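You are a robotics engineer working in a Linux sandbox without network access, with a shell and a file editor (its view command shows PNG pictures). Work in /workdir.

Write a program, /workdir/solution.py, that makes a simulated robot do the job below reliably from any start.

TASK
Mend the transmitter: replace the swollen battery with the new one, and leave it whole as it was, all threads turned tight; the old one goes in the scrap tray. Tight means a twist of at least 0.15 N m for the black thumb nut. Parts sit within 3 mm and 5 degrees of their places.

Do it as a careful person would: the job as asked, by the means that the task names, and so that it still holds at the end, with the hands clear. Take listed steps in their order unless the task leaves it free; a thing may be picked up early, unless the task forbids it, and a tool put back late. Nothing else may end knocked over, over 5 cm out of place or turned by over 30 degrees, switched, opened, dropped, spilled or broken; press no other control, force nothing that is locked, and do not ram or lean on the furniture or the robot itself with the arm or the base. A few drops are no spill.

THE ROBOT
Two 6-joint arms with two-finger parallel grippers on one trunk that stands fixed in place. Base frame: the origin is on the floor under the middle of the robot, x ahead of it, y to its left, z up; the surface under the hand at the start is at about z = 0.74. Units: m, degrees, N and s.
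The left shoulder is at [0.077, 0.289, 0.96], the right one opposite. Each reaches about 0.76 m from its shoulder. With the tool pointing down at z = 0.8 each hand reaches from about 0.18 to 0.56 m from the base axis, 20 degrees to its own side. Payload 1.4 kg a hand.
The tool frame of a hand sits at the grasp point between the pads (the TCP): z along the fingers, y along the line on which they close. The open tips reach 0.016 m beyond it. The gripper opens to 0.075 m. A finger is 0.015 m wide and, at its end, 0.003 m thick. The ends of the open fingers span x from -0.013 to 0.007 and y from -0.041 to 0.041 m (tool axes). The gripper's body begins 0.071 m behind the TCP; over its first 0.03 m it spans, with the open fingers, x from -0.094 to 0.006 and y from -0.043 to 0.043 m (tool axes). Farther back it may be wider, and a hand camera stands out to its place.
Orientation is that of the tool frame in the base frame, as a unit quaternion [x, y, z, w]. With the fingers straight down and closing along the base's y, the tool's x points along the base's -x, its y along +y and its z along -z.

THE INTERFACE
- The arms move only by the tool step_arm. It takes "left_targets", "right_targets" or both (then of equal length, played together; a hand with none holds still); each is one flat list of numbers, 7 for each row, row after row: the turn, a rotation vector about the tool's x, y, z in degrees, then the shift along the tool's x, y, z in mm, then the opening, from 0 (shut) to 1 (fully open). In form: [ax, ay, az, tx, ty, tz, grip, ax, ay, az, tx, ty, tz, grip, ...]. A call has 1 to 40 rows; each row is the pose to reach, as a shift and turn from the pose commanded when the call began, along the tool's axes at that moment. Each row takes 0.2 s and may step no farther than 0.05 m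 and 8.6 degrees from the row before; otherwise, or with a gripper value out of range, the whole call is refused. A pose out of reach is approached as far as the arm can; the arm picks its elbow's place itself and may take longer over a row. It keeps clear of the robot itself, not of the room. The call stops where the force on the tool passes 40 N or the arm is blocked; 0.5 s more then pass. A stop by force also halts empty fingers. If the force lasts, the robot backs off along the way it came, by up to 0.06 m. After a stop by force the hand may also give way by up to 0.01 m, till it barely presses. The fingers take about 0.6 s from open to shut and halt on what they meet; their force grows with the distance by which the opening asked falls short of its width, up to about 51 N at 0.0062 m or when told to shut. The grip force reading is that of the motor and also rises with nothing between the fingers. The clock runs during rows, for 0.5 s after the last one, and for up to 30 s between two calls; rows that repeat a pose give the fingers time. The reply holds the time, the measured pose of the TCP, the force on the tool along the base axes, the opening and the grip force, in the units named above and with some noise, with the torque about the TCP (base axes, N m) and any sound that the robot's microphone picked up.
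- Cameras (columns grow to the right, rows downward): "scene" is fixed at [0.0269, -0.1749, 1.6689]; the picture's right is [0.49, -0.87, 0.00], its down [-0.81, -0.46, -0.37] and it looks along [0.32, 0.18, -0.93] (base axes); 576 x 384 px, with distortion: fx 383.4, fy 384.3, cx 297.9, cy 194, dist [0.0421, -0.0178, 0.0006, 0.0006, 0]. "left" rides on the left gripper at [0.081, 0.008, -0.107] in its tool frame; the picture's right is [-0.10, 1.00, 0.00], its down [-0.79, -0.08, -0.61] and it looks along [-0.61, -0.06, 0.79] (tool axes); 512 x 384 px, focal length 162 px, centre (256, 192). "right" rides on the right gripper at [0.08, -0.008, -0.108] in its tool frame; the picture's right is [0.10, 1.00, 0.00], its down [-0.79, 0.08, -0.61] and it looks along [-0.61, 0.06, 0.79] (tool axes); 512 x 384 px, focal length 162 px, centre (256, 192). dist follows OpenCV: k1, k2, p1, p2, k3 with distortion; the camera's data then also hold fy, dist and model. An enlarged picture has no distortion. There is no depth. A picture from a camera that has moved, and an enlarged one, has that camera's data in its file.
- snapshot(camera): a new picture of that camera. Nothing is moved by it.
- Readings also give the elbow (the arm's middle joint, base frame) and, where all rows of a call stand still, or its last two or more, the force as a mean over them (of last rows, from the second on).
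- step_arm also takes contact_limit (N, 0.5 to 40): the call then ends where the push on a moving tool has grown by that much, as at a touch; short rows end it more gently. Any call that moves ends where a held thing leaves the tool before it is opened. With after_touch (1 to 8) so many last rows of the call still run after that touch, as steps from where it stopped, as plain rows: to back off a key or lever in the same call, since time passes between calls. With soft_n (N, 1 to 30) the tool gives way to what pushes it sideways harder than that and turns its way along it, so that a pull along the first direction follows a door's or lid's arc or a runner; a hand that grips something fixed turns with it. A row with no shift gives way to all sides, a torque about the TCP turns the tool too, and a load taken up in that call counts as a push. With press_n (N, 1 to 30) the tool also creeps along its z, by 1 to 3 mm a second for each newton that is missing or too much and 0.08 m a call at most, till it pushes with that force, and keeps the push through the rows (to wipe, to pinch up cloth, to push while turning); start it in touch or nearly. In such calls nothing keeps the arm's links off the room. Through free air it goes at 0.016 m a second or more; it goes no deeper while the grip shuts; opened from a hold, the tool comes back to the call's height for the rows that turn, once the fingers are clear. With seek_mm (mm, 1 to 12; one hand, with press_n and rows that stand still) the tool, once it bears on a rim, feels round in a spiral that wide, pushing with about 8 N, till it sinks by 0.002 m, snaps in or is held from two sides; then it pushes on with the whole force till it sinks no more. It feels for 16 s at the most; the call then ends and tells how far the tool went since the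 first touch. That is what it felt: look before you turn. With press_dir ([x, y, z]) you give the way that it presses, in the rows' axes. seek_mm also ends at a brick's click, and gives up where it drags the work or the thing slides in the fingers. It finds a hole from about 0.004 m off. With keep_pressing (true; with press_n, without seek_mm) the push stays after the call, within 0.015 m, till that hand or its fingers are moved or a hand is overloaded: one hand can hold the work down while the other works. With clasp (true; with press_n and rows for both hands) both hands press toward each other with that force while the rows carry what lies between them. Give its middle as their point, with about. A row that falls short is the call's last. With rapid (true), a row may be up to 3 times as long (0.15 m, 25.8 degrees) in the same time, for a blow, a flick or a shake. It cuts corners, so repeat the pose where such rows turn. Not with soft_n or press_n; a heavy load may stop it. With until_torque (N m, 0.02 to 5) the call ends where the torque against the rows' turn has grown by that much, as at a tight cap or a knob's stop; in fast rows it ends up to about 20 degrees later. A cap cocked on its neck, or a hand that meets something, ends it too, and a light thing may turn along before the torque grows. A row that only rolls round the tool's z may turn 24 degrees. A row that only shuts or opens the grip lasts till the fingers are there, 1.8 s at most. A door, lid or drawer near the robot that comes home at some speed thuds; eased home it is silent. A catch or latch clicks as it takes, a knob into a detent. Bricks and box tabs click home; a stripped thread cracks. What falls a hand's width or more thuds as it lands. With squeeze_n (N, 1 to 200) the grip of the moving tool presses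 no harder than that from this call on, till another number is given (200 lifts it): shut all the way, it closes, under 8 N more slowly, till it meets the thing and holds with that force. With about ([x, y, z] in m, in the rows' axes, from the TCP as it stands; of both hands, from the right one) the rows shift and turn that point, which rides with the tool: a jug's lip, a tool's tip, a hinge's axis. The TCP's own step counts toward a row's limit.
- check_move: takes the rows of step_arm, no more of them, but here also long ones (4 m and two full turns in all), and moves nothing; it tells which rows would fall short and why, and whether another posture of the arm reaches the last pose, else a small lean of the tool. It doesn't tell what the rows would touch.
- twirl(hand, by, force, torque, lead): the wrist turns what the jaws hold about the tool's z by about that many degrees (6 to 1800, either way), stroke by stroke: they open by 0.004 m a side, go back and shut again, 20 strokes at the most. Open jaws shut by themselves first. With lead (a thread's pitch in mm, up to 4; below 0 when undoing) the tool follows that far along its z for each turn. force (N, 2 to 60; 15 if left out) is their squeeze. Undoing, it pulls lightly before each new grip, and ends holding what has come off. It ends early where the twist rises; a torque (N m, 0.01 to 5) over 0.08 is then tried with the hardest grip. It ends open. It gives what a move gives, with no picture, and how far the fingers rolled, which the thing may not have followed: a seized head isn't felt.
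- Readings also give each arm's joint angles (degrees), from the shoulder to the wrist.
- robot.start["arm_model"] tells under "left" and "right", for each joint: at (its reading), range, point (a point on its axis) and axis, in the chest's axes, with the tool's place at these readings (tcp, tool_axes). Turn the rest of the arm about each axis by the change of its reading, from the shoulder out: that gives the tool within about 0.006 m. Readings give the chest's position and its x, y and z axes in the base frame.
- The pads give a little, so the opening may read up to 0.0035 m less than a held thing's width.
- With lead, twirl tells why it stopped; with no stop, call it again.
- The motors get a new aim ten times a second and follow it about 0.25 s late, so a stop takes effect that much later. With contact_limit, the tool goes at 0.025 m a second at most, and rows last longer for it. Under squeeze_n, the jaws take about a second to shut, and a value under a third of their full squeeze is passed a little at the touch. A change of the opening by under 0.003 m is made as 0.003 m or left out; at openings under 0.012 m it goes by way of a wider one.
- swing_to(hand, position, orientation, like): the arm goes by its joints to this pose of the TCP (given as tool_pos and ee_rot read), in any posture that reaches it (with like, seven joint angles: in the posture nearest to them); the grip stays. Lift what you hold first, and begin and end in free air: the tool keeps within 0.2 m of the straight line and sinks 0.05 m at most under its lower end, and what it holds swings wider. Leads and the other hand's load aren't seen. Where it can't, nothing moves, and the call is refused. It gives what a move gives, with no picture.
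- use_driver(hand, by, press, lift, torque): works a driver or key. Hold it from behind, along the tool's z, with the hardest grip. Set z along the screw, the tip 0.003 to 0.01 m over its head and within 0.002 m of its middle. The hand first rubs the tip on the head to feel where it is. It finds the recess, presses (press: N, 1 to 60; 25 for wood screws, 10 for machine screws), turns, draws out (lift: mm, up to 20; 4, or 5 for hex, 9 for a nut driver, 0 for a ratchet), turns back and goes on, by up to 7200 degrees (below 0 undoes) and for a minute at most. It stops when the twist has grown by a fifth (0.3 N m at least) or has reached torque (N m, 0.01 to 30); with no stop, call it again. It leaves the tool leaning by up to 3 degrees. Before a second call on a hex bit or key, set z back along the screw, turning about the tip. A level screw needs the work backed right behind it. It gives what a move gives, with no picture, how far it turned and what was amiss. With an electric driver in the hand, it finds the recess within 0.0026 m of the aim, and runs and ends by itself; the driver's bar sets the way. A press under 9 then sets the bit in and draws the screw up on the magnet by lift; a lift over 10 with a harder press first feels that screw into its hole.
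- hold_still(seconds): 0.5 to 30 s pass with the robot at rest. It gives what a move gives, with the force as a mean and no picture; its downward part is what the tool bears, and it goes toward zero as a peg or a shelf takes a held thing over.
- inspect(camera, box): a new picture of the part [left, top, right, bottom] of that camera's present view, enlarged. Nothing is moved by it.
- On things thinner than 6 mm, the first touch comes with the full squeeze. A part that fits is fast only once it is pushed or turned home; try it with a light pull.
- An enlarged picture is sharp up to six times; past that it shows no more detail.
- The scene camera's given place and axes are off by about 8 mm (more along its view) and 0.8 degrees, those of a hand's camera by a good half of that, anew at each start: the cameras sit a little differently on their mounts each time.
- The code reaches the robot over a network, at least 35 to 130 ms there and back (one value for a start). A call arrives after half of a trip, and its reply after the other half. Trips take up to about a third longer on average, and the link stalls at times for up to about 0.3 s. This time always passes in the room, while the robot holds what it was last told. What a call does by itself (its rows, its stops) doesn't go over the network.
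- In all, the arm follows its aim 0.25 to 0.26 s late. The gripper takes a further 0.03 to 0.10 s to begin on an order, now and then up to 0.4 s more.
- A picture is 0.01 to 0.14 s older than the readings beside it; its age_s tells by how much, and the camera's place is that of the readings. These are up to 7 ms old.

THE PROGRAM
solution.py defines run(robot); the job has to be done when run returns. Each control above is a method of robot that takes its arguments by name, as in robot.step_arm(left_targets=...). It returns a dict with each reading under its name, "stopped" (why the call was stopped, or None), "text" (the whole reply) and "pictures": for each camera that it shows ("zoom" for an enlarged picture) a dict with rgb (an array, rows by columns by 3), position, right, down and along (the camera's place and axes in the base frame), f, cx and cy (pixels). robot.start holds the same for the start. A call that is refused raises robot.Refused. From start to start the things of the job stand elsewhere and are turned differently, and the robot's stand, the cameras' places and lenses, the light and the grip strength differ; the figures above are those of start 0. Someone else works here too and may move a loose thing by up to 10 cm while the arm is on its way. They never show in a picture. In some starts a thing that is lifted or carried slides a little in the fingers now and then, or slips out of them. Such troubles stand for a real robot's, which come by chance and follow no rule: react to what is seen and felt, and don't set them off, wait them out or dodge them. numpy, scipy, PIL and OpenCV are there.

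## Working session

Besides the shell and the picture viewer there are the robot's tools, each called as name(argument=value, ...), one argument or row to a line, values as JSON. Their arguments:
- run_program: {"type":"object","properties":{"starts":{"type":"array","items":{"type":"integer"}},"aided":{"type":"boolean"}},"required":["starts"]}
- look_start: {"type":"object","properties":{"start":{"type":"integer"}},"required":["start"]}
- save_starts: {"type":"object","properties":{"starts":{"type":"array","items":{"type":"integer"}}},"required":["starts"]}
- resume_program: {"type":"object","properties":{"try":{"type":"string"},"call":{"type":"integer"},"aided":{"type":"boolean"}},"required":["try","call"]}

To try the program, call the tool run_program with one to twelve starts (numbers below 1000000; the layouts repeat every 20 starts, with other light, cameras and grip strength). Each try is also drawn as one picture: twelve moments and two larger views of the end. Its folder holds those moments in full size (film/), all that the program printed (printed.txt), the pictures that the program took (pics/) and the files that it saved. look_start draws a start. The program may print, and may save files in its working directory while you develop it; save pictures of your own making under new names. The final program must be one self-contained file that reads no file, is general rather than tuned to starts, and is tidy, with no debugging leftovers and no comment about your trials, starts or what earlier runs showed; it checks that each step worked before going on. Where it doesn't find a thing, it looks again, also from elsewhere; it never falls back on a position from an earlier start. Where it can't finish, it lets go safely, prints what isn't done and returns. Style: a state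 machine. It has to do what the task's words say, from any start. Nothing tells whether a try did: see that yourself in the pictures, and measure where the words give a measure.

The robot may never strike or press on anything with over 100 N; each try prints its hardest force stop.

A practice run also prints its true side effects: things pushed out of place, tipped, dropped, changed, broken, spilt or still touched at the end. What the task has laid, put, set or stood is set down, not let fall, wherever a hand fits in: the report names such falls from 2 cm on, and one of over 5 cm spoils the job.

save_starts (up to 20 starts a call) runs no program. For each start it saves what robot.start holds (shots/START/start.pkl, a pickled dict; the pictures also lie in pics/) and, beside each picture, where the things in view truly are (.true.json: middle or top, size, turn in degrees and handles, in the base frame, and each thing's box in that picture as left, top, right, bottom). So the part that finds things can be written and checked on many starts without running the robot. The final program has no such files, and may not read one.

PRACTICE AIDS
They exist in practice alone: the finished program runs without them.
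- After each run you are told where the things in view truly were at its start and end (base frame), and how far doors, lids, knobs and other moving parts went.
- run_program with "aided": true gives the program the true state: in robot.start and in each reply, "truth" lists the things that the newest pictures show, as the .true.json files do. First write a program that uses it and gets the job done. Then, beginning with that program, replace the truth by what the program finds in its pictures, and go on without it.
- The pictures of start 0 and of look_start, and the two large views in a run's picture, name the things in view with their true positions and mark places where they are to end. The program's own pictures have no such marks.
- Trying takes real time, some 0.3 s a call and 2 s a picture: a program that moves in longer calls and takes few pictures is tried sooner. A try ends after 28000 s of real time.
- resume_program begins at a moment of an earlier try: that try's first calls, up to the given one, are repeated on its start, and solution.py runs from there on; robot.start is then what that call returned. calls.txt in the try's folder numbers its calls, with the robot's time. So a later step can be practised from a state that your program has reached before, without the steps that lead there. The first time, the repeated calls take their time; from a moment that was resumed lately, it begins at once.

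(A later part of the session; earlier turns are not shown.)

```bash
cd /workdir && cat src/job.py
```

```text
from things import *


# ---------------------------------------------------------------- the job

CRUISE = TABLE + 105
POSTS = (55, 15, -25)                    # bearings from which an arm looks over the table
STROKE = np.linspace(-114, 114, 13)      # the hand's turn on a nut, anticlockwise
TIGHT = 0.27                             # N m; the twist given to a nut, with a margin


def back(distance):
    return pose(None, (0, 0, -distance))


def down(force):
    return 0, 0, -force, 0, 0, 0


class Scene:
    """What is known of the things, and how it is brought up to date."""

    def __init__(self, robot):
        self.top = Top()
        self.arms = [Arm(robot, side, self.top) for side in ('left', 'right')]
        self.body, self.tray = Transmitter(), Tray()
        self.active, self.worker = self.arms[1], None

    def others(self, *apart):
        """What stands on the table."""
        return [thing for thing in (self.body, self.tray, *self.body.parts)
                if thing.place == 'loose' and thing.pose is not None and thing not in apart]

    def use(self, arm):
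        """Only one arm is out over the table at a time."""
        if self.active not in (arm, None):
            self.active.travel(self.active.post(25, 230, 220), CRUISE + 30)
        self.active = arm

    def measure(self, arm, thing, guess, doubt, span=0, yaws=(0,), view=None):
        """The pose of a thing in the camera's frame, or None if it is not near the guess."""
        view = view or arm.picture(apply(guess, thing.corners(span)), 6)
        shape, covers, guess = thing.shape, arm.covers(thing), inv(arm.eye) @ guess
        seen, quality = locate(view, shape, guess, covers, doubt, span, yaws)
        trace_fit(arm, thing.name, view, shape, guess, seen, covers, quality)
        return seen if quality > (0.52 if thing is arm.load else 0.6) else None

    def accept(self, arm, thing, seen):
        """Note where a thing was seen. If it lies flat on the table, it also shows how the camera leans."""
        T = arm.eye @ seen
        if thing is self.body or (seen[2, 3] < thing.sight and abs(T[2, 3] - TABLE) < 12 and tilt_of(T) < 7 and not self.inside(T)):
            arm.level(seen, TABLE)
            T = flat(*(arm.eye @ seen)[:3, 3], yaw_of(arm.eye @ seen))
        elif thing is self.tray:
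            T = flat(*T[:2, 3], TABLE, yaw_of(T))
        thing.pose = T
        for part in self.body.parts:
            if thing is self.body and part.place == 'seat':
                part.pose = T @ part.seat

    def inside(self, T):
        """The transmitter or the tray, if T lies over one of them."""
        if self.body.pose is not None and self.body.plate.distance(self.body.pose, T[:3, 3]) == 0:
            return self.body
        if self.tray.pose is not None and self.tray.distance(self.tray.pose, T[:3, 3]) == 0:
            return self.tray

    def look(self, arm, thing, span=0):
        yaws = (0, -6, 6) if span > 12 and len(thing.yaws) > 1 else (0,)
        seen = self.measure(arm, thing, thing.pose, thing.doubt, span, yaws)
        if seen is not None:
            self.accept(arm, thing, seen)
        return seen is not None

    def see(self, arm, thing, span=0):
        if not (self.look(arm, thing, span) or self.look(arm, thing, span + 20)):
            raise Trouble(f'the {thing.name} is not where it was')

    def track(self, arm):
        """Follow the transmitter through a small move. False if the load hides too much of it."""
        body, covers = self.body, arm.covers()
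        view, guess = arm.picture(apply(body.pose, body.corners()), 6), inv(arm.eye) @ body.pose
        seen, quality = fit(view, body.shape.seen_from(inv(guess)[:3, 3]), guess, covers, (ANY, ANY, 1, 0.1, 0.1, ANY), (9, 7, 5, 3, 3))
        trace_fit(arm, 'track', view, body.shape, guess, seen, covers, quality)
        if quality > 0.36:
            self.accept(arm, body, seen)
        return quality > 0.36

    def see_load(self, arm, doubt=None):
        """Measure how the load sits in the fingers. False if it is not made out."""
        part = arm.load
        seen = self.measure(arm, part, arm.tool @ arm.held, doubt or part.doubt_in_hand)
        if seen is None:
            seen = self.measure(arm, part, arm.tool @ arm.held, (ANY, ANY, 8, 10, 10, part.doubt[5]), 12)
        if seen is not None:
            arm.held = arm.mount @ seen
        return seen is not None

    def overlook(self, arm):
        """Look at the transmitter from above."""
        self.use(arm)
        above = flat(*self.body.pose[:3, 3], arm.bearing(self.body.pose)) @ grasp(25, 0, 115, 0)
        arm.travel(arm.drawn_in(above[None])[0], CRUISE)
        if not self.look(arm, self.body, 40):
            self.search(arm, self.body)

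    def spot(self, arm, view, thing, within=700):
        """Look closely at each patch in a wide view that could be the thing."""
        eye, (area, height), places = arm.eye, thing.patch, []
        for ray, size in view.blobs(thing.colour):
            way = eye[:3, :3] @ ray
            depth = (TABLE + height - eye[2, 3]) / min(way[2], -1e-3)
            place = eye[:3, 3] + depth * way
            twin = any(type(other) is type(thing) and gap(other.pose, pose(None, place)) < 20 for other in self.others(thing))
            if depth * np.linalg.norm(way) < within and 0.3 < size * depth ** 2 / abs(way[2]) / area < 3 and self.top.bears(place) and not twin:
                places.append(place)
        for place in sorted(places, key=lambda p: np.linalg.norm(p - (eye if thing.pose is None else thing.pose)[:3, 3]))[:4]:
            span = thing.patch_span
            close = arm.picture(place + at_height(disc(0, 0, span + 0.45 * max(thing.size)), -height, 10), 4)
            for stretch in (0, -0.07, 0.07):
                guess = flat(*(place + stretch * (place - eye[:3, 3]) - (0, 0, height)))
                seen = self.measure(arm, thing, guess, (ANY, ANY, 15, *thing.doubt[3:]), span, thing.yaws, close)
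                if seen is not None and tilt_of(eye @ seen) < 12 and abs((eye @ seen)[2, 3] - TABLE) < 55:
                    self.accept(arm, thing, seen)
                    return True
        return False

    def search(self, arm, thing):
        """Look for a thing from here, then from all the posts of both arms."""
        if self.spot(arm, arm.picture(), thing):
            return
        for seeker in sorted(self.arms, key=lambda other: other is not arm):
            self.use(seeker)
            for bearing in sorted(POSTS, key=lambda bearing: 0 if thing.pose is None else gap(seeker.post(bearing), thing.pose)):
                seeker.travel(seeker.post(bearing), CRUISE + 30)
                if self.spot(seeker, seeker.picture(), thing):
                    return
        raise Trouble(f'the {thing.name} is nowhere to be seen')

    def survey(self):
        """Look over the table with both hands, find the things and draw the map."""
        views, nearest = [], {thing: 800 for thing in (self.body, self.tray, self.body.new)}
        for arm in self.arms:
            self.use(arm)
            arm.calibrate()
            levelled = False
            for bearing in POSTS:
                arm.travel(arm.post(bearing), CRUISE + 30)
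                if arm.mount_quality < 0.85:
                    arm.calibrate()
                view = arm.picture()
                views.append((arm, arm.read, view))
                for thing, distance in nearest.items():
                    first = thing is self.body and not levelled
                    if self.spot(arm, view, thing, 800 if first else 0.85 * distance):
                        nearest[thing], levelled = np.linalg.norm((thing.pose - arm.eye)[:3, 3]), levelled or first
        for thing in nearest:
            if thing.pose is None:
                self.search(self.active, thing)
        for arm, read, view in views:
            eye = arm.true(read) @ arm.mount
            self.top.note(view, eye, arm.covers(), self.body)
        trace_survey(self, views)


class Planner(Scene):
    """Chooses arms, grasps and places by what they cost."""

    def strain(self, arm, tools, *apart):
        """The cost of working at each tool pose: infinite where the joints or the hand lack room."""
        spare = np.minimum(arm.spare(tools), arm.spare(tools @ back(30)))
        points = apply(tools, hand_points(50))
        clear = (spare > 4) & self.top.clear(points) & (points[..., 4:, 2] > TABLE + 10).all(-1)
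        for thing in self.others(*apart):
            clear &= ((thing.distance(thing.pose, points) > 6) | (points[..., 2] > TABLE + thing.size[2] + 4)).all(-1)
        clear &= (self.top.bears(points) | (np.abs(points[..., 1]) < 560)).all(-1)
        off_mount = np.maximum(points[..., 0] - MOUNT[0], points[..., 2] - MOUNT[1])
        clear &= off_mount[..., :-4].min(-1) > 5
        return np.where(clear, 100 / spare.clip(4, 25) + (45 - off_mount.min(-1)).clip(0) / 5, np.inf)

    def crowding(self, thing, poses):
        """The cost of laying a thing at each pose: infinite where it has no room."""
        points = apply(poses, thing.dots())
        room = np.minimum(Top.at(self.top.to_edge, points) - 20, Top.at(self.top.to_tall, points) - 10)
        taken = [(other, other.pose) for other in self.others(thing)]
        taken += [(part, part.spot) for part in self.body.parts if part is not thing and part.spot is not None]
        for other, T in taken:
            room = np.minimum(room, other.distance(T, points))
        room = room.min(-1)
        return np.where(room > 14, (28 - room).clip(0), np.inf)

    def spots(self, arm, part):
        """The free poses of a part on the table near an arm, and their costs."""
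        cells = Top.CELLS[::2, ::2].reshape(-1, 3)
        radius = np.linalg.norm(cells[:, :2] - arm.base[:2], axis=1)
        x, y, z = cells[(radius > 240) & (radius < 540)].T
        poses = flat(x[:, None], y[:, None], TABLE, np.arange(0, 360, 30)).reshape(-1, 4, 4)
        costs = self.crowding(part, poses)
        return poses[costs < np.inf], costs[costs < np.inf]

    def goals(self, arm, part, to):
        """The poses at which a part may end, and their costs."""
        if to == 'table':
            poses, costs = self.spots(arm, part)
            other, = (other for other in self.arms if other is not arm)
            shared = (540 - np.linalg.norm(poses[:, :2, 3] - other.base[:2], axis=1)).clip(0)
            return poses, costs + gap(poses, self.body.pose) / 25 + shared / 12
        if to == 'tray':
            return flat(*self.tray.pose[:2, 3], TABLE + self.tray.floor, np.arange(0, 360, 15)), np.zeros(24)
        turns = np.arange(0, 360, 30) if isinstance(part, Round) else np.zeros(1)
        return self.body.pose @ part.seat @ flat(0, 0, 0, turns), 0 * turns

    def puts(self, arm, part, to, goals, grip):
        """The cost of putting the part at each goal with this grasp."""
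        poses, costs = goals
        host = {'seat': self.body, 'tray': self.tray}.get(to)
        return costs + self.strain(arm, poses @ grip, part, host) * (2 if to == 'seat' else 1)

    def picks(self, arm, part, grasps):
        """The grasps that the arm can take on the part, the cheapest first."""
        host = self.inside(part.pose)
        options = [(cost + self.strain(arm, part.pose @ grip, part, host), grip) for grip, cost in grasps]
        return sorted((option for option in options if option[0] < np.inf), key=lambda option: option[0])

    def choose(self, part, to):
        """The arm, grasp, destination and goals for an errand, or for its first leg if it needs two."""
        arms = self.arms if isinstance(part, Battery) else [self.worker]
        ends = {arm: self.goals(arm, part, to) for arm in arms}
        grasps = part.grasps + part.far_grasps * (not self.inside(part.pose))
        options = [(np.inf,)]
        for arm in arms:
            for cost, grip in self.picks(arm, part, part.grasps if to == 'seat' else grasps)[:3 if to == 'table' else None]:
                options.append((cost + self.puts(arm, part, to, ends[arm], grip).min(initial=np.inf), arm, grip, to, ends[arm]))
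        if min(option[0] for option in options) > (30 if to != 'table' else 1000):
            lasts = [(arm, grip, cost + self.puts(arm, part, to, ends[arm], grip).min(initial=np.inf)) for arm in arms for grip, cost in part.grasps]
            for arm in self.arms:
                picks = self.picks(arm, part, grasps)[:3]
                if picks:
                    poses, costs = self.spots(arm, part)
                    seconds = [cost + self.strain(second, poses @ grip, part) for second, grip, cost in lasts if cost < np.inf]
                    goals = poses, costs + np.min(seconds + [costs + np.inf], 0) + gap(poses, part.pose) / 100
                    options += [(10 + cost + self.puts(arm, part, 'table', goals, grip).min(initial=np.inf), arm, grip, 'table', goals) for cost, grip in picks]
        cost, *plan = min(options, key=lambda option: option[0])
        if cost == np.inf:
            raise Trouble(f'no way is seen to bring the {part.name} to the {to}')
        trace('plan', part.name, to, cost, plan[0].side, plan[1], plan[2])
        return plan

    def fingertips(self, part):
        """The best way to press on a part. At this tilt the push passes through the wrist."""
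        options = self.picks(self.worker, part, [(grasp(0, 0, part.size[2] + part.sunk, yaw, 10), 0) for yaw in range(0, 360, 30)])
        if not options:
            raise Trouble(f'the {part.name} cannot be pressed')
        return options[0][1]

    def labour(self, arm, poses):
        """The worst strain of the work on the transmitter at each pose."""
        worst = []
        for part in (self.body.plate, self.body.board, self.body.old):
            worst.append(np.min([self.strain(arm, poses @ part.seat @ grip, *self.others()) for grip, _ in part.grasps[:4]], 0))
        for part in self.body.knobs + self.body.nuts:
            seats = poses @ part.seat
            turns = [flat(*np.moveaxis(seats[..., :3, 3], -1, 0), arm.bearing(seats) + yaw) @ grasp(0, 0, 6, 0) for yaw in (-75, 0, 75)]
            strains = [self.strain(arm, tools, *self.others()) for tools in turns]
            worst.append(np.max(strains, 0) if isinstance(part, Nut) else np.min(strains, 0))
        return np.max(worst, 0)

    def workplace(self):
        """The arm that is to do the work, and where the transmitter has to stand for it."""
        body = self.body
        strain, arm = min(((self.labour(arm, body.pose), arm) for arm in self.arms), key=lambda option: option[0])
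        trace('labour', [self.labour(arm, body.pose).round(1) for arm in self.arms])
        if strain < 11:
            return arm, body.pose
        x, y, yaw = (axis.ravel() for axis in np.meshgrid(np.arange(-200, 101, 20), np.arange(-200, 201, 20), np.arange(-60, 61, 15)))
        poses, halfway = (flat(body.pose[0, 3] + k * x, body.pose[1, 3] + k * y, TABLE, yaw_of(body.pose) + k * yaw) for k in (1, 0.5))
< truncated lines 277-457 >
...ound):
            self.reach(arm, part, self.grip, part.size[2], 0)
            self.take(arm.tool @ inv(self.grip))
            self.see_load(arm, (5, 1, 0.3, 1, 1, 0.1))
        else:
            self.reach(arm, part, self.grip, part.size[2])
            self.take(part.pose)
        return self.lift

    def lift(self):
        arm, part = self.arm, self.part
        host = self.inside(arm.tool @ arm.held)
        arm.move(raised(arm.tool, part.entry + 8), 4)
        self.see_load(arm)
        if host is self.body and part is not self.body.plate:
            self.see(arm, self.body, 6)
            if self.offset(arm.tool @ arm.held)[2, 3] < 4:
                arm.touch_down(40)
                arm.load, part.place, part.fast = None, 'seat', True
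                raise Trouble(f'the {part.name} sticks in the housing')
        return self.carry

    def pry(self):
        """Lever a part out of its push fit: the fingertips bear on the transmitter, so that it stays down."""
        arm, part = self.arm, self.part
        self.reach(arm, part, self.grip @ pose(None, (5, 0, 0)), part.size[2], part.ground)
        start, held = arm.tool, inv(arm.tool) @ part.pose
        for tilt in (3, 7, 12, 18):
            if 'pop' not in arm.heard:
                arm.move(start @ pose(None, (-5, 0, 0)) @ pose(turn([0, -tilt, 0])) @ pose(None, (5, 0, 0)), push=down(3))
        if 'pop' not in arm.heard:
            raise Trouble(f'the {part.name} does not come out')
        arm.move(raised(arm.tool, 5))
        self.take(flat(*(arm.tool @ held)[:3, 3], yaw_of(part.pose)))
        return self.lift

    def stroke(self, way):
        """The joints for one turn of the hand on the nut, corrected by a look at both ends and the middle."""
        arm, nut, routes = self.arm, self.part, []
        yaws = arm.bearing(nut.pose) + way * STROKE

        def poses(yaws):
            return flat(*nut.pose[:3, 3], yaws) @ grasp(0, 0, 5, 0)

        for k in (12, 6, 0):
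            arm.go(arm.route(poses(np.linspace(arm.spin(), yaws[k], 8))), learn=0.3, rapid=True)
            self.see(arm, self.body, 6)
            routes.append(arm.route(poses(yaws)))
        weights = [np.interp(np.arange(13), (0, 6, 12), row) for row in np.eye(3)[::-1]]
        return list(np.einsum('rk,rkj->kj', weights, routes))

    def grip_nut(self, way):
        """Take the nut at the start of a stroke. The stroke is measured anew when the nut has strayed from it."""
        arm, nut = self.arm, self.part
        if self.route is not None:
            arm.go(self.route[::-1][np.abs(np.array(self.route)[::-1, 5] - arm.q[5]).argmin():], rapid=True)
            self.see(arm, self.body, 6)
            trace('stray', gap(arm.true(arm.forward(self.route[0])), nut.pose), gap(arm.tool, nut.pose))
        if self.route is None or gap(arm.true(arm.forward(self.route[0])), nut.pose) > 2.5:
            self.route = self.stroke(way)
        if gap(arm.tool, nut.pose) > 2.5:
            arm.settle(arm.true(arm.forward(self.route[0])), 2)
        arm.shut(nut)

    def unscrew(self):
        """One stroke. From the turn on where the thread may end, a light lift tells whether the nut is free."""
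        arm, nut = self.arm, self.part
        self.grip_nut(1)
        start = arm.spin()
        whole = arm.send(arm.aims_for(self.route[1:]), rapid=True)
        nut.turned += arm.spin() - start
        if whole and nut.turned > nut.full_turn:
            self.see(arm, self.body, 6)
            low = arm.tool[2, 3]
            arm.move(raised(arm.tool, 6), 3)
            self.see(arm, self.body, 6)
            rise = arm.tool[2, 3] - low
            trace('rise', rise)
            if rise > 3:
                nut.turned = nut.full_turn
                self.take(raised(nut.pose, nut.sunk + rise))
                return self.lift
            arm.go(self.route[-1:])
        arm.open(nut.opening)
        if nut.turned > 2 * nut.full_turn:
            raise Trouble('the nut does not come off')
        return self.unscrew

    # Delivering it.

    def carry(self):
        arm, part = self.arm, self.part
        self.use(arm)
        poses, costs = self.targets
        if self.to == 'table' and part.spot is not None and self.puts(arm, part, 'table', (part.spot, 0), inv(arm.held)) < np.inf:
            poses, costs = part.spot[None], np.zeros(1)
        costs = self.puts(arm, part, self.to, (poses, costs), inv(arm.held)) + np.abs(arm.joints_for(poses @ inv(arm.held))[:, 5] - arm.q[5]) / 40
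        if costs.min(initial=np.inf) == np.inf:
            raise Trouble(f'the {part.name} cannot be brought to the {self.to} in this grasp')
        self.goal = poses[costs.argmin()].copy()
        above = self.goal @ pose(None, part.lead_in if self.to == 'seat' else (0, 0, 35))
        arm.travel(arm.drawn_in((above @ inv(arm.held))[None])[0], CRUISE)
        self.see_load(arm)
        host = {'seat': self.body, 'tray': self.tray}.get(self.to)
        if host:
            before = host.pose
            if not self.look(arm, host, 30):
                self.search(arm, host)
            if gap(before, host.pose) > 25 or self.active is not arm or gap(arm.tool @ arm.held, above) > 100:
                self.targets = self.goals(arm, part, self.to)
                return self.carry
        return self.insert if self.to == 'seat' else self.set_down

    def set_down(self):
        arm, part = self.arm, self.part
        if self.to == 'tray':
            self.goal[:2, 3] = self.tray.pose[:2, 3]
        arm.move(raised(self.goal, 7) @ inv(arm.held), 10)
        if not arm.touch_down(30):
            raise Trouble(f'the {part.name} meets no ground')
        trace('ground', (arm.tool @ arm.held)[2, 3] - self.goal[2, 3])
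        if (arm.tool @ arm.held)[2, 3] > self.goal[2, 3] + 10:
            self.top.block(apply(self.goal, part.dots()))
            part.spot = None
            raise Trouble(f'something lies under the {part.name}')
        return self.release

    def offset(self, T):
        """The part's pose T in the frame of its seat; a round part may be turned any way."""
        T = inv(self.body.pose @ self.part.seat) @ T
        return T @ flat(0, 0, 0, -yaw_of(T)) if isinstance(self.part, Round) else T

    def above_seat(self, height):
        """The tool's pose that holds the load at that height over its seat."""
        arm, seat = self.arm, self.body.pose @ self.part.seat
        yaw = yaw_of(inv(seat) @ arm.tool @ arm.held) if isinstance(self.part, Round) else 0
        return seat @ flat(0, 0, height, yaw) @ inv(arm.held)

    def heights(self):
        """How high the load's keys are over the level at which they engage."""
        return apply(self.offset(self.arm.tool @ self.arm.held), self.part.keys)[:, 2] - self.part.entry

    def misses(self, q):
        """Where the load's keys would pass that level in a dip from the joints q, counted from their marks."""
        arm, part = self.arm, self.part
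        high, low = (apply(self.offset(arm.true(arm.forward(q + (0, dip, 0, 0, 0, 0))) @ arm.held), part.keys) for dip in (0, 0.5))
        return (high + (low - high) * (high[:, 2:] - part.entry) / (high - low)[:, 2:] - part.keys)[:, :2]

    def align(self, bias):
        """Bring the load just over its seat. The last millimetres are the wrist's, a joint at a time where that will do."""
        arm, part = self.arm, self.part
        for _ in range(14):
            if not self.track(arm):
                self.see(arm, self.body, 10)
            miss, heights = self.misses(arm.q) - bias, self.heights()
            trace('align', self.offset(arm.tool @ arm.held), 'miss', miss.ravel(), 'h', heights)
            if np.abs(miss).max() > 4 or tilt_of(self.offset(arm.tool @ arm.held)) > 1.6 or not 0.4 < heights.min() / part.hover < 1.8:
                arm.move(self.above_seat(part.entry + part.hover), 6, learn=0.3)
                arm.creep(np.zeros(6))
            elif np.linalg.norm(miss, axis=1).max() < part.play:
                return
            else:
                steps = np.diag([0.1, 0.1, 0.4]) @ np.eye(6)[3:]
                effects = np.array([(self.misses(arm.q + step) - bias - miss).ravel() for step in steps])
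                shares = np.linalg.lstsq(effects.T, -miss.ravel(), rcond=None)[0]
                gains = np.abs(shares) * np.abs(effects).max(1)
                arm.creep(0.7 * (shares * (gains >= min(0.6 * part.play, gains.max()))) @ steps)
        if np.abs(self.misses(arm.q)).max() > 6:
            raise Trouble(f'the {part.name} cannot be brought over its seat')

    def insert(self):
        """Dip the load at its seat till it goes in; each new attempt aims a little differently."""
        arm, part = self.arm, self.part
        arm.move(self.above_seat(part.entry + 10), 10, learn=0.3)
        for attempt in range(10):
            if not self.see_load(arm):
                raise Trouble(f'the {part.name} is not made out in the fingers')
            self.align(turn([0, 0, 137.5 * attempt])[:2, 0] * 0.45 * np.sqrt(max(0, attempt - 1)))
            trace_look(self)
            arm.dip(self.heights().max() + 3.5)
            self.see_load(arm)
            self.track(arm)
            trace('dipped', self.offset(arm.tool @ arm.held), self.heights())
            trace_look(self)
            if self.heights().max() < -1 and np.abs(self.misses(arm.q)).max() < 5:
                arm.move(self.above_seat(max(part.entry - 6, part.sunk + 1)), 3)
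                for _ in range(3):
                    arm.touch_down(part.entry + 3)
                    self.track(arm)
                    trace('sunk', self.offset(arm.tool @ arm.held))
                    trace_look(self)
                    if self.offset(arm.tool @ arm.held)[2, 3] < part.sunk + part.slack:
                        return self.press if part.snaps else self.release
            arm.move(raised(arm.tool, part.hover - self.heights().min()), 4)
            arm.creep(np.zeros(6))
        raise Trouble(f'the {part.name} does not go in')

    def push(self):
        """Set the shut fingertips on a part that lies in its seat."""
        arm, part = self.arm, self.part
        arm.move(part.pose @ self.grip @ back(8), 10)
        self.see(arm, self.body, 6)
        arm.settle(part.pose @ self.grip @ back(8), 1.5)
        if not arm.touch_down(20):
            raise Trouble(f'the fingers do not meet the {part.name}')
        return self.press

    def press(self):
        """Push a part home, harder each time, till its snap is heard."""
        arm, part = self.arm, self.part
        for force in part.forces:
            if 'snap' not in arm.heard:
                arm.press(force)
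                trace_look(self)
        part.presses += 1
        part.fast = 'snap' in arm.heard or part.presses > 3
        return self.release

    def release(self):
        arm, part = self.arm, self.part
        if arm.load:
            part.pose, arm.load, part.spot = arm.tool @ arm.held, None, None
            arm.open(part.opening)
        part.place = 'seat' if part.fast else 'loose'
        arm.move(arm.tool @ back(part.size[2] + 12), 10)
        if not part.fast:
            self.review(part)
        return self.plan

    def seating(self, part, expected):
        """How high over its seat the camera finds a part; infinite if it is not in line with it."""
        arm, seat = self.arm, self.body.pose @ part.seat
        seen = self.measure(arm, part, raised(seat, expected), (2, 2, 2, 1, 1, part.doubt[5]))
        if seen is None:
            return np.inf
        off, eye = inv(seat) @ arm.eye @ seen, (inv(seat) @ arm.eye)[:3, 3]
        place, ray = off[:3, 3], off[:3, 3] - eye
        if part.size[0] < 30:    # the distance of a small thing is unsure, its direction is not
            place, off = place - ray * (place[:2] @ ray[:2]) / (ray[:2] @ ray[:2]), off @ flat(0, 0, 0, -yaw_of(off))
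        trace('seating', part.name, place, turn_of(off))
        trace_truth(part.name[-5:])
        return place[2] if np.linalg.norm(place[:2]) < 3 and np.linalg.norm(turn_of(off)) < 4 else np.inf

    def review(self, part):
        """Look where a part has come to lie, and name its place."""
        arm, body = self.arm, self.body
        if self.inside(part.pose) is body:
            relative = inv(body.pose) @ part.pose
            if part is not body.plate:
                self.see(arm, body)
            part.pose = body.pose @ relative
            if abs(self.seating(part, part.sunk) - part.sunk) < part.slack:
                part.place, part.pose = 'seat', body.pose @ part.seat
                part.fast = not part.snaps and not isinstance(part, Nut)
                if part is body.board:
                    self.seating(body.pad, 0)
                return
        self.see(arm, part, 6)
        if self.inside(part.pose) is self.tray:
            part.place = 'tray'

    def screw(self):
        """One quick stroke, as long as the thread has that much left."""
        arm, nut = self.arm, self.part
        if nut.turned < np.ptp(STROKE) + 100:
            return self.tighten
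        self.grip_nut(-1)
        start = arm.spin()
        whole = arm.send(arm.aims_for(self.route[1:], down(2)), rapid=True, until_torque=0.18)
        nut.turned += arm.spin() - start
        trace('screwed', nut.turned, arm.twist())
        bears = not whole or arm.twist() > 0.18
        arm.open(nut.opening)
        return self.tighten if bears else self.screw

    def tighten(self):
        """One slow stroke, in shorter steps once the nut bears, till the wrist feels it tight."""
        arm, nut = self.arm, self.part
        self.grip_nut(-1)
        start, route, k, twists = arm.spin(), np.array(self.route).T, 0, [0, 0]
        while k < len(STROKE) - 1 and np.mean(twists[-2:]) < TIGHT:
            k += 1 if twists[-1] < 0.1 else 0.3
            if not arm.send(arm.aims_for([np.array([np.interp(k, range(len(STROKE)), joint) for joint in route])], down(3))):
                break
            twists.append(arm.twist())
        nut.turned += arm.spin() - start
        trace('twists', nut.turned, [float(t) for t in twists], arm.width)
        arm.open(nut.opening)
        if np.mean(twists[-2:]) >= TIGHT:
            return self.check_nut
        if nut.turned < -nut.full_turn:
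            nut.turned = nut.full_turn
            raise Trouble('the nut does not get tight')
        return self.screw

    def check_nut(self):
        """A tight nut must be down on the plate, and the plate down on the housing."""
        arm, nut = self.arm, self.part
        arm.move(arm.tool @ back(20), 10)
        self.see(arm, self.body, 6)
        if self.seating(nut, 0) > 3:
            raise Trouble('the nut is not down on the plate')
        nut.fast = True
        if nut.turned > 700:
            self.body.new.fast = False
            raise Trouble('the plate stands too high, so the transmitter is opened again')
        nut.turned = 0
        return self.plan
```

```bash
cd /workdir && cat src/things.py src/dbg.py build.sh x/stop.py
```

```text
from arm import *


# ---------------------------------------------------------------- the things

STICKS, STUDS = [(-58, 16), (58, 16)], [(-62, -40), (62, -40)]
RIM = box(0, 0, 190, 130, 23.6, 4)
LUG = box(0, -2.5, 15, 14)
ANY = 99.0


def grasp(x, y, z, yaw, tilt=0, sideways=0):
    """The tool's pose with the fingertips at a point. A positive tilt lowers the camera."""
    return flat(x, y, z, yaw) @ pose(turn([sideways, 0, 0]) @ turn([0, -tilt, 0])) @ DOWN @ pose(None, (0, 0, -TIPS))


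def turned(profile):
    """The corners of a round body with these radii at these heights."""
    return np.vstack([at_height(disc(0, 0, radius), z) for radius, z in profile])


def plate_shape():
    shape = Shape().loop(RIM, 5, WHITE, 4).loop(box(0, 27.9, 47.8, 33.8), 5, -LIGHT)
    shape.loop(box(0, -32, 43.2, 18.3), 5, -np.array([0, 0.3, 0.7]))
    for x in range(-18, 19, 6):
        shape.loop(box(x, -55, 1.85, 7.9), 5, -LIGHT, 4)
    for x, y in STICKS:
        shape.loop(disc(x, y, 21.9), 5, -LIGHT)
    return shape.block(LUG, 5, 23)


def housing_shape():
    shape = Shape().loop(RIM, 34, WHITE, 4).loop(box(0, 0, 183.5, 123.6, 20.3, 4), 34, -LIGHT, 4)
    for x, y in STICKS:
        shape.body(-LIGHT, 3, at_height(box(x, y, 36, 36, 3, 2), 6.6, 26.8))
    for x, y, w, h in ((0, 63.5, 150, 2.5), (0, -63.5, 150, 2.5), (93.5, 0, 2.5, 90), (-93.5, 0, 2.5, 90)):
        shape.block(box(x, y, w, h), 0, 33.5)
    return shape


def board_shape():
    shape = Shape().loop(box(0, 0, 56.1, 117, 3, 2), 1.7, GREEN).loop(box(0, 28, 40.25, 26.3), 16, LIGHT, 2)
    return shape.block(box(0, 28, 45, 31), 2, 15.5).block(box(0, -32, 40, 16), 4, 18)


def battery_shape():
    return Shape().loop(box(0, 26.9, 33.2, 13.2), 18, RED, 2)


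class Thing:
    """Something that is looked at. Its place is 'loose', 'seat', 'tray' or 'hand'."""

    middle = (0, 0)                   # of its outline
    doubt = (ANY, ANY, 8, 5, 5, ANY)  # of its pose before a look
    yaws = range(0, 360, 6)           # that look different
    patch_span = 16                   # how far its middle may be from that of its colour
    sight = 250                       # within which it shows how the camera leans
    pose, place, spot = None, 'loose', None

    def dots(self):
        """Points all over the underside."""
        axes = [middle + np.linspace(-size, size, size // 40 + 2) / 2 for middle, size in zip(self.middle, self.size)]
        return np.array(list(itertools.product(*axes, [0])))

    def corners(self, margin=0):
        return at_height(box(*self.middle, self.size[0] + 2 * margin, self.size[1] + 2 * margin), 0, self.size[2])

    def distance(self, T, points):
        """How far the points are from the outline of the thing at T."""
        beyond = np.abs(apply(inv(T), points)[..., :2] - self.middle) - np.array(self.size[:2]) / 2
        return np.linalg.norm(beyond.clip(0), axis=-1)


class Tray(Thing):
    name, size, floor = 'scrap tray', (130, 110, 28), 4
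    colour, patch, patch_span = 'red', (14000, 14), 30    # area and height of what shows that colour
    shape = Shape().body(RED, 4, at_height(box(0, 0, 130, 110, 8), 0, 28))
    doubt, yaws, sight = (ANY, ANY, 1.5, 1, 1, ANY), range(0, 180, 6), 0


class Part(Thing):
    """Something that is handled. It has a seat in the transmitter and engages `entry` above it."""

    place, fast, squeeze, snaps = 'seat', True, 30, False
    play = 0.7                        # how far its keys may miss their marks as it goes in
    sunk, slack = 0, 3                # how high it rests before it is made fast, and how much higher it may seem
    lead_in = (0, 0, 45)              # from where, off its seat, the camera sees past it
    hover, presses = 4.5, 0           # how high over its entry it is aligned; how often it was pressed
    doubt_in_hand, far_grasps = (5, 5, 5, 5, 5, 5), []

    def __init__(self, name, x=0, y=0):
        self.name, self.seat = name, flat(x, y, self.level)
        self.cover = [solid(self.corners())]


class Round(Part):
    doubt, yaws, sight = (ANY, ANY, 3, 1, 1, 0.1), (0,), 0
    keys = np.zeros((1, 3))
    grasps = [(grasp(0, 0, 0, yaw), 0) for yaw in range(0, 360, 30)]    # each with its cost
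    doubt_in_hand, opening, play, hover = (1, 1, 1.5, 1, 1, 0.1), 38, 0.5, 3.5

    def __init__(self, *arguments):
        super().__init__(*arguments)
        self.cover = [solid(piece) for piece in self.shape.bodies[0][2]]


class Knob(Round):
    size, level, entry, width_in_hand = (25, 25, 18), 41, 11, 23.5
    colour, patch = 'blue', (700, 12)
    shape = Shape().body(BLUE, 1.5, turned([(11.35, 0), (11.35, 15.5)]), turned([(12.5, 15.5), (12.5, 16.5), (9.5, 18)]))
    sunk, slack, snaps, ground, squeeze, forces = 1, 4, True, -2, 25, (8, 14, 20, 26)


class Nut(Round):
    size, level, entry, width_in_hand = (23, 23, 14), 39, 13, 21.2
    colour, patch = 'black', (550, 9)
    shape = Shape().body(-LIGHT, 1.5, turned([(11.15, 3.8), (11.15, 13)]))
    sunk, slack, squeeze, full_turn, turned = 4.8, 3.5, 28, 2200, 0


class Plate(Part):
    size, level, entry, width_in_hand, opening, squeeze = (190, 130, 23), 34, 18, 15.3, 30, 200
    colour, patch, patch_span = 'white', (18000, 5), 45
    shape, keys = plate_shape(), at_height(STUDS, 0)
    grasps, lead_in, slack = [(grasp(0, -2.5, 9.5, 90, 20), 0)], (0, 30, 45), 4.5

    def __init__(self, name):
        super().__init__(name)
        self.cover = [solid(at_height(RIM * 1.015, -0.5, 5.5))]


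class Board(Part):
    size, level, entry, width_in_hand, opening = (56, 117, 18), 26, 8, 45.3, 58
    colour, patch, patch_span = 'green', (3500, 2), 30
    shape, keys = board_shape(), at_height([(12, -53), (-22, 53)], 0)
    grasps = [(grasp(0, 28, 4 + tilt / 8, 90, tilt), tilt / 4) for tilt in (0, 8, 16)]


class Pad(Part):
    size, level, entry, width_in_hand, opening, squeeze = (46, 24, 17), 27.7, 5, 40, 56, 10
    colour, patch = 'orange', (1200, 10)
    shape = Shape().body(ORANGE, 2, at_height(box(0, 0, 46.3, 24.25), 0, 3.5), at_height(box(0, 0, 41, 17), 3.5, 16.3))
    doubt, yaws, sight = (ANY, ANY, 2, 2, 2, ANY), range(0, 180, 6), 0
    keys = at_height(box(0, 0, 46, 24), 0)
    grasps = [(grasp(0, 0, 6, yaw, tilt), tilt / 4) for yaw in (90, 270) for tilt in (0, 15)]


class Battery(Part):
    size, level, entry, width_in_hand, opening = (36, 70, 18), 5, 8, 36, 52
    grasps = [(grasp(0, 0, 5 + abs(tilt) / 10, yaw, tilt), abs(tilt) / 4) for yaw in (90, 270) for tilt in (-12, 0, 12, 24)]
    keys, snaps, ground, play, sunk = at_height(box(0, 0, 26, 50), 0), True, 0, 0.85, 1
    forces = (16, 22, 28)
    far_grasps = [(grasp(0, -way * y, 7, 90 * way, tilt), tilt / 3) for way in (1, -1) for y, tilt in ((8, 28), (14, 33), (20, 37), (22, 42))]
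    far_grasps += [(grasp(0, 0, 8 + tilt / 15, yaw, tilt, sideways), 20 + tilt / 4) for yaw in (90, 270) for tilt in (0, 12, 24) for sideways in (-14, 14)]


class NewBattery(Battery):
    colour, patch, place, fast, squeeze = 'green', (2400, 14), 'loose', False, 200
    shape = battery_shape().body(LEAF, 2, np.vstack([at_height(box(0, 0, 34, 68), 0, 18), at_height(box(0, 0, 36, 70, 1.5, 1), 1, 17)]))


class OldBattery(Battery):
    colour, patch, patch_span = 'red', (420, 18), 34
    shape = battery_shape().loop(box(0, 0, 36, 70, 1.5, 1), 17, BEIGE, 3).loop(disc(0, -19.9, 11.2) * (1, 0.91), 19.3, -LIGHT)


class Transmitter(Thing):
    name, size, middle = 'transmitter', (194, 205, 59), (0, 37.5)
    colour, patch, patch_span = 'orange', (800, 42), 42
    housing = housing_shape()
    width_in_hand, opening, squeeze, cover = 14.8, 30, 200, []
    grasps = [(grasp(0, -2.5, 43.5, yaw, tilt), tilt / 4) for yaw in range(0, 360, 90) for tilt in (0, 10, 20, 30)]

    def __init__(self):
        self.knobs = [Knob('stick knob', *xy) for xy in STICKS]
        self.nuts = [Nut('thumb nut', *xy) for xy in STUDS]
        self.plate, self.board, self.pad = Plate('face plate'), Board('screen board'), Pad('key pad', 0, -32)
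        self.old, self.new = OldBattery('swollen battery'), NewBattery('new battery')
        self.parts = self.knobs + self.nuts + [self.plate, self.pad, self.board, self.old, self.new]

    @property
    def shape(self):
        if self.plate.place != 'seat':
            shape = Shape().add(self.housing, np.eye(4))
            return shape.add(self.board.shape, self.board.seat) if self.board.place == 'seat' else shape
        shape = Shape().add(self.plate.shape, self.plate.seat)
        shape.solids += [part.cover[0] @ inv(part.seat) for part in self.knobs + self.nuts if part.place == 'seat']
        return shape


class Top:
    """A map of the table's top in cells of 10 mm, each judged from the nearest view of it."""

    CELLS = np.stack(np.meshgrid(np.arange(0, 1000, 10), np.arange(-800, 810, 10), TABLE, indexing='ij'), -1)[:, :, 0]

    def __init__(self):
        self.range = np.full(self.CELLS.shape[:2], 900.0)
        self.bare, self.white = np.zeros((2, *self.range.shape), bool)
        self.to_edge, self.to_tall = self.range.copy(), self.range.copy()

    def note(self, view, eye, covers, transmitter):
        points = apply(inv(eye), self.CELLS)
        distance = np.linalg.norm(points, axis=2)
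        seen = view.shows(points.reshape(-1, 3), covers).reshape(distance.shape) & (distance < self.range)
        u, v = view.project(points[seen]).round().astype(int).T
        self.range[seen], self.bare[seen], self.white[seen] = distance[seen], view.mask('table')[v, u], view.mask('white')[v, u]
        self.white[transmitter.plate.distance(transmitter.pose, self.CELLS) < 50] = False
        _, patches, stats, _ = cv2.connectedComponentsWithStats(cv2.morphologyEx(self.bare.astype(np.uint8), cv2.MORPH_OPEN, np.ones((5, 5))))
        top = self.hull(np.isin(patches, 1 + np.flatnonzero(stats[1:, 4] > 150))) * (self.CELLS[..., 0] > MOUNT[0] - 10)
        tall = cv2.morphologyEx((self.white * top).astype(np.uint8), cv2.MORPH_CLOSE, np.ones((7, 7))) * ~self.bare
        tall = cv2.morphologyEx(tall, cv2.MORPH_OPEN, np.ones((5, 5)))
        self.to_edge, self.to_tall = (10 * cv2.distanceTransform(free, cv2.DIST_L2, 5).clip(0, 90) for free in (top, 1 - tall))

    @staticmethod
    def hull(mask):
        filled = np.zeros(mask.shape, np.uint8)
        return cv2.fillConvexPoly(filled, cv2.convexHull(cv2.findNonZero(mask.astype(np.uint8))), 1) if mask.any() else filled

    @staticmethod
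    def at(field, points):
        i, j = np.moveaxis((points[..., :2] / 10 + (0.5, 80.5)).astype(int).clip(0, np.array(field.shape) - 1), -1, 0)
        return field[i, j]

    def clear(self, points):
        """Whether a set of points keeps off what is tall."""
        return self.at(self.to_tall, points).min(-1) > 15

    def bears(self, points):
        return (self.at(self.to_edge, points) > 0) & (self.at(self.to_tall, points) > 0)

    def block(self, points):
        """Lay nothing more at these points."""
        near = np.linalg.norm(self.CELLS[:, :, None] - points, axis=3).min(2) < 20
        self.to_edge[near] = 1
import io, base64, traceback, pickle, time
np.set_printoptions(precision=1, suppress=True, linewidth=220)
RESUME = None; PAD = 1300
class Dev:
    robot = None; n = 0; truth = []; logs = []
def fmt(x):
    if isinstance(x, np.ndarray) and x.shape == (4, 4): return f'[{x[0,3]:.1f} {x[1,3]:.1f} {x[2,3]:.1f} y{yaw_of(x):.1f} t{min(tilt_of(x),180-tilt_of(x)):.1f}]'
    if isinstance(x, (float, np.floating)): return f'{x:.2f}'
    return str(x)
def trace(*a):
    print(f'{Dev.robot.calls if Dev.robot else 0:4d}', *[fmt(x) for x in a])
def trace_move(a):
    r = a.reply
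    print(f'{Dev.robot.calls:4d}     . {a.side[0]} t{r["time_s"]:.0f}', fmt(a.tool), 'F', np.array(r[a.side + '_ft_force']), 'Mz', r[a.side + '_wrist_torque'][2], f'w{a.width:.1f}', 'lead', np.array2string(a.aim - a.q, precision=2))
def overlay(view, shape, T, covers, text=''):
    k = 1 if view.size[0] > 600 else 1.5
    im = cv2.resize(view.rgb, None, fx=k, fy=k, interpolation=cv2.INTER_CUBIC)[..., ::-1].copy()
    seen = shape.seen_from(inv(T)[:3, 3])
    i, uv, n = edges_in(view, seen, T, covers)
    if len(i):
        off, st = match(view, uv, n, seen.contrasts[i], 3)
        for p, o, s in zip(uv, off, st):
            cv2.circle(im, tuple(np.round(((p + 0.5) * k - 0.5) * 8).astype(int)), 9, (0, 255, 0) if abs(o) < 1.3 and s > 3 else (0, 0, 255), -1, cv2.LINE_AA, 3)
    cv2.putText(im, text, (5, im.shape[0] - 8), 0, 0.7, (0, 255, 255), 2)
    return im
def trace_fit(arm, name, view, shape, guess, T, covers, quality):
    d = inv(guess) @ T
    trace('   fit', name, f'q={quality:.2f}', 'd', d[:3, 3], turn_of(d), 'at', arm.eye @ T, 'lean', turn_of(arm.lean), f'lift {arm.lift:.1f}')
    tag = f'fit_{Dev.robot.calls:04d}_{name.replace(" ", "")}'
    cv2.imwrite(tag + '.jpg', overlay(view, shape, T, covers, f'{name} {quality:.2f}'))
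    Dev.logs.append(dict(call=Dev.robot.calls, name=name, rgb=cv2.imencode('.png', view.rgb)[1], f=view.f, centre=view.centre, guess=guess, T=T, covers=covers, quality=quality, tool=arm.tool, mount=arm.mount))
def trace_truth(*names):
    H = [t for t in Dev.truth if t['name'] == 'transmitter housing']
    S = flat(*(1000 * np.array(H[0]['centre'][:2])), 740, H[0]['yaw']) @ flat(0, -37.5, 0) if H else None
    for t in Dev.truth:
        if 'centre' in t and any(n in t['name'] for n in names):
            c = 1000 * np.array(t['centre'])
            if H and len(names) == 1 and np.abs(apply(inv(S), c)[:2]).max() > 100: continue
            print('        truth', t['name'], c, 'yaw', t['yaw'], 'tilt', t['tilt'], *(('rel', apply(inv(S), c)) if H else ()))
class Proxy:
    def __init__(self, r): self.r = r; self.start = r.start; self.Refused = r.Refused; self.calls = 0; self.t = 0
    def __getattr__(self, name):
        f = getattr(self.r, name)
        def g(**k):
            self.calls += 1; out = f(**k); self.t = out.get('time_s', self.t)
            if out.get('truth'): Dev.truth = out['truth']
            extra = [l for l in out['text'].split('\n') if l and not l.startswith(('left_', 'right_', 'chest', 'time', 'left joints', 'right joints', 'stops so'))]
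            if extra and name not in ('snapshot', 'inspect'): print(f'{self.calls:4d}  ##', name, extra)
            return out
        return g
def trace_state(job, state):
    robot = Dev.robot
    print(f'{robot.calls:4d} == {state.__name__} t={robot.t:.0f} cpu={time.process_time():.0f}', getattr(job.part, 'name', ''), job.to)
    class P(pickle.Pickler):
        def persistent_id(self, o):
            if o is robot: return 'robot'
            if isinstance(o, type) and globals().get(o.__name__) is o: return o.__name__
    for a in job.arms: a.reply = {k: v for k, v in a.reply.items() if k not in ('pictures', 'truth')}
    with open(f'ck_{robot.calls:04d}_{state.__name__}.pkl', 'wb') as f: P(f).dump((job, state.__name__))
    if STOP and STOP(job, state.__name__): raise SystemExit
STOP = None
def run(robot):
    Dev.robot = p = Proxy(robot); Dev.truth = robot.start.get('truth') or []
    try:
        if RESUME:
            class U(pickle.Unpickler):
                def persistent_load(self, k): return p if k == 'robot' else globals()[k]
            p.calls = RESUME[0]
            job, name = U(io.BytesIO(zlib.decompress(base64.b64decode(RESUME[1])))).load()
            job.run(getattr(job, START or name))
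        else:
            job = Job(p); job.run(job.prepare)
    except SystemExit: print('STOPPED')
    except Exception: print(traceback.format_exc())
    finally:
        pickle.dump(Dev.logs, open('log.pkl', 'wb'))
        print(' ' * PAD)
import zlib
START = None
def trace_survey(job, views):
    for t in (job.body, job.tray, job.body.new): trace('FOUND', t.name, t.pose)
    pickle.dump([(a.side, a.true(read) @ a.mount, cv2.imencode('.png', v.rgb)[1], a.covers()) for a, read, v in views], open('survey.pkl', 'wb'))
    cv2.imwrite('map.png', draw_map(job))
def draw_map(job, k=4):
    top = job.top
    im = np.zeros(top.bare.shape + (3,), np.uint8) + 60
    im[top.to_edge > 0] = (150, 110, 80); im[top.bare] = (220, 160, 110); im[top.white] = (200, 200, 200); im[top.to_tall == 0] = (200, 100, 220)
    im = cv2.resize(im[::-1, ::-1].copy(), None, fx=k, fy=k, interpolation=cv2.INTER_NEAREST)
    px = lambda P: np.c_[(805 - P[:, 1]) * k / 10, (995 - P[:, 0]) * k / 10].round().astype(np.int32)
    for t in (job.body, job.tray, *job.body.parts):
        for T, c in ((t.pose if t.place in ('loose', 'tray') else None, (0, 0, 0)), (t.spot, (0, 255, 255))):
            if T is not None: cv2.polylines(im, [px(apply(T, t.corners()[:4]))], True, c)
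    return im
def trace_map(job): cv2.imwrite(f'map_{Dev.robot.calls:04d}.png', draw_map(job))
def trace_look(job):
    if Dev.truth:
        job.arm.picture(); trace_truth(job.part.name.split()[0] if 'batt' in job.part.name else job.part.name[-5:])
#!/bin/bash
# build.sh [final | ck_file] [extra.py]: src/*.py -> solution.py (with dev hooks unless final)
cd /workdir
cat src/geo.py src/see.py src/arm.py src/things.py src/job.py | grep -v -E '^from (geo|see|arm|things|job) import' > /tmp/all.py
if [ "$1" == final ]; then
  grep -v -E '^\s*trace(_[a-z]+)?\(' /tmp/all.py | python3 -c "import re,sys; sys.stdout.write(re.sub(r'\n{4,}','\n\n\n',sys.stdin.read()))" > solution.py
else
  cat /tmp/all.py src/dbg.py > solution.py
  for f in "$@"; do
    case $f in
      *.pkl) python3 - "$f" >> solution.py <<'P'
import sys,base64,os,zlib
f=sys.argv[1]; n=int(os.path.basename(f).split('_')[1])
print('RESUME=(%d,%r)'%(n,base64.b64encode(zlib.compress(open(f,'rb').read())).decode()))
print('try',os.path.basename(os.path.dirname(f)),'call',n,file=sys.stderr)
P
      ;;
      *) cat $f >> solution.py;;
    esac
  done
fi
python3 -c "import ast;ast.parse(open('/workdir/solution.py').read())"
STOP = lambda job, name: job.troubles >= 4 or job.errands > 30
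```

```bash
cd /workdir && sed -n 272,462p src/job.py
```

```text
        trace('labour', [self.labour(arm, body.pose).round(1) for arm in self.arms])
        if strain < 11:
            return arm, body.pose
        x, y, yaw = (axis.ravel() for axis in np.meshgrid(np.arange(-200, 101, 20), np.arange(-200, 201, 20), np.arange(-60, 61, 15)))
        poses, halfway = (flat(body.pose[0, 3] + k * x, body.pose[1, 3] + k * y, TABLE, yaw_of(body.pose) + k * yaw) for k in (1, 0.5))
        costs = self.crowding(body, poses) / 2 + np.hypot(x, y) / 12 + np.abs(yaw) / 8
        free = (costs < np.inf) & (self.crowding(body, halfway) <= max(14, self.crowding(body, body.pose)))
        poses, costs, options = poses[free], costs[free], [(3 * strain + 20, arm, body.pose)]
        for arm in self.arms:
            for cost, grip in self.picks(arm, body, body.grasps)[:2] * len(poses[:1]):
                total = cost + costs + 3 * self.labour(arm, poses) + self.strain(arm, poses @ grip, body)
                options.append((total.min(), arm, poses[total.argmin()]))
        cost, arm, goal = min(options, key=lambda option: option[0])
        trace('workplace', cost, arm.side, goal)
        if cost == np.inf:
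            raise Trouble('the transmitter is out of reach')
        return arm, goal

    def reserve(self):
        """Keep places for the big parts before the small ones are laid down."""
        for part in (self.body.plate, self.body.board):
            goals = self.goals(self.worker, part, 'table')
            costs = self.puts(self.worker, part, 'table', goals, part.grasps[0][0])
            if costs.min(initial=np.inf) == np.inf:
                raise Trouble(f'there is no room for the {part.name}')
            part.spot = goals[0][costs.argmin()]


class Job(Planner):
    """The state machine: each state is a method that returns the next one."""

    def __init__(self, robot):
        super().__init__(robot)
        self.home = self.bench = None
        self.arm = self.part = self.to = self.grip = self.targets = self.goal = self.route = None
        self.troubles = self.errands = 0

    def run(self, state):
        while state:
            trace_state(self, state)
            try:
                state = state()
            except Trouble as trouble:
                print(f'{state.__name__}: {trouble}')
                self.troubles += 1
                state = self.report if state == self.finish else self.recover if self.troubles < 20 else self.finish

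    def to_do(self):
        """The parts that are still to be handled, in order, each with the place it is to go to."""
        body, errands = self.body, []
        layers = body.knobs + body.nuts + [body.plate, body.board]
        if body.old.place != 'tray' or not body.new.fast:
            errands += [(part, 'table') for part in body.parts if part.place == 'loose' and part.pose is not None and self.inside(part.pose) is body and part is not body.old]
            errands += [(part, 'table') for part in layers if part.place == 'seat']
            errands += [(body.old, 'tray')] * (body.old.place != 'tray')
        return errands + [(part, 'seat') for part in [body.new, body.board, body.pad, body.plate] + body.nuts + body.knobs if not part.fast]

    # Before and after the work.

    def prepare(self):
        self.survey()
        self.overlook(min(self.arms, key=lambda arm: np.linalg.norm(arm.base[:2] - self.body.pose[:2, 3])))
        self.home = self.body.pose
        self.worker, self.bench = self.workplace()
        return self.slide if gap(self.bench, self.home) > 0 else self.lay_out

    def slide(self):
        """Take the transmitter by its lug and slide it to the bench, bearing half of its weight."""
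        arm, body = self.worker, self.body
        self.use(arm)
        options = [(cost + self.strain(arm, self.bench @ grip, body), grip) for cost, grip in self.picks(arm, body, body.grasps)]
        cost, grip = min(options + [(np.inf, None)], key=lambda option: option[0])
        if cost == np.inf:
            raise Trouble('the lug is out of reach')
        arm.grip = body.opening
        arm.travel(body.pose @ grip @ back(45), CRUISE)
        self.see(arm, body, 30)
        self.reach(arm, body, grip, 14)
        for _ in range(3):
            goal = self.bench @ inv(body.pose) @ arm.tool
            way = (goal - arm.tool)[:2, 3]
            arm.move(goal, 7, push=(*(3 * way / np.linalg.norm(way)), 3, 0, 0, 0))
            body.pose = arm.tool @ inv(grip)
            self.see(arm, body, 10)
            if gap(body.pose, self.bench) < 10:
                break
        arm.open(body.opening)
        arm.move(arm.tool @ back(45))
        self.see(arm, body, 10)
        return self.lay_out if self.to_do() else self.finish

    def lay_out(self):
        self.reserve()
        trace_map(self)
        return self.plan

    def finish(self):
        """Lay down whatever is held, and take the hands away."""
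        arm = self.active
        if arm.load:
            arm.touch_down(300)
            arm.load.place, arm.load = 'loose', None
        arm.open(min(OPEN, arm.width + 12))
        self.use(None)
        return self.report

    def report(self):
        for part, to in self.to_do():
            print(f'Not done: the {part.name} is still to go to the {to}.')
        if not self.to_do():
            print('The battery is changed and the transmitter is whole.')

    def recover(self):
        """Get clear of the work, and see how things stand."""
        arm = self.active
        if arm.has_lost_load():
            part, arm.load = arm.load, None
            part.place, part.pose = 'loose', flat(*(arm.tool @ arm.held)[:2, 3], TABLE)
        if not arm.load:
            arm.open(min(OPEN, max(arm.grip, arm.width + 12)))
        arm.move(arm.drawn_in(raised(arm.tool, max(0, CRUISE - arm.tool[2, 3]))[None])[0], 10)
        if self.worker is None:
            return self.prepare
        if arm.load:
            self.to, self.targets = 'table', self.goals(arm, self.part, 'table')
            return self.carry
        self.overlook(self.worker)
        return self.plan

    # Fetching a part.

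    def plan(self):
        self.errands += 1
        if self.errands > 60:
            return self.finish
        if not self.to_do():
            self.bench = self.home
            moved = gap(self.body.pose, self.home) > 30 or abs(yaw_of(inv(self.home) @ self.body.pose)) > 15
            return self.slide if moved else self.finish
        self.part, to = self.to_do()[0]
        if self.part.place == to == 'seat' and self.part.snaps:
            self.arm, self.grip, self.to = self.worker, self.fingertips(self.part), to
        else:
            self.arm, self.grip, self.to, self.targets = self.choose(self.part, to)
        self.route = None
        return self.approach

    def approach(self):
        arm, part, before = self.arm, self.part, self.part.pose
        self.use(arm)
        pushing = part.place == self.to == 'seat' and part.snaps
        arm.grip, arm.heard = 0 if pushing else part.opening, ''
        arm.travel(arm.drawn_in((part.pose @ self.grip @ back(part.size[2] + 25))[None])[0], CRUISE)
        thing = self.body if part.place == 'seat' else part
        if not self.look(arm, thing, 30):
            self.search(arm, thing)
            return self.plan
        if gap(before, part.pose) > 25 or arm.spare(part.pose @ self.grip) < 4:
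            return self.plan
        if part.place == 'seat' and isinstance(part, Nut):
            arm.move(part.pose @ self.grip @ back(5), 10)
            return self.screw if self.to == 'seat' else self.unscrew
        return self.push if pushing else self.pry if part.fast and part.snaps else self.pick

    def reach(self, arm, thing, grip, above, ground=None):
        """Lower the open fingers round a thing from that far above, to the ground if its height is given, and shut them."""
        arm.move(thing.pose @ grip @ back(above + 4), 12)
        self.see(arm, self.body if thing.place == 'seat' else thing)
        goal = thing.pose @ grip
        arm.settle(goal @ back(above + 4), 1.5)
        if ground is not None:
            goal = raised(goal, ground + 4 - apply(grip, (0, 0, TIPS))[2])
        arm.move(goal, 6)
        arm.settle(goal, 1.2)
        if ground is not None and not arm.touch_down(12):
            raise Trouble(f'the fingers meet no ground beside the {thing.name}')
        arm.shut(thing)

    def take(self, T):
        """Note that the fingers hold the part, which is at T."""
        arm, part = self.arm, self.part
        arm.load, arm.held, part.place, part.fast = part, inv(arm.tool) @ T, 'hand', False

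    def pick(self):
        arm, part = self.arm, self.part
        if isinstance(part, Round):
            self.reach(arm, part, self.grip, part.size[2], 0)
            self.take(arm.tool @ inv(self.grip))
            self.see_load(arm, (5, 1, 0.3, 1, 1, 0.1))
        else:
            self.reach(arm, part, self.grip, part.size[2])
```

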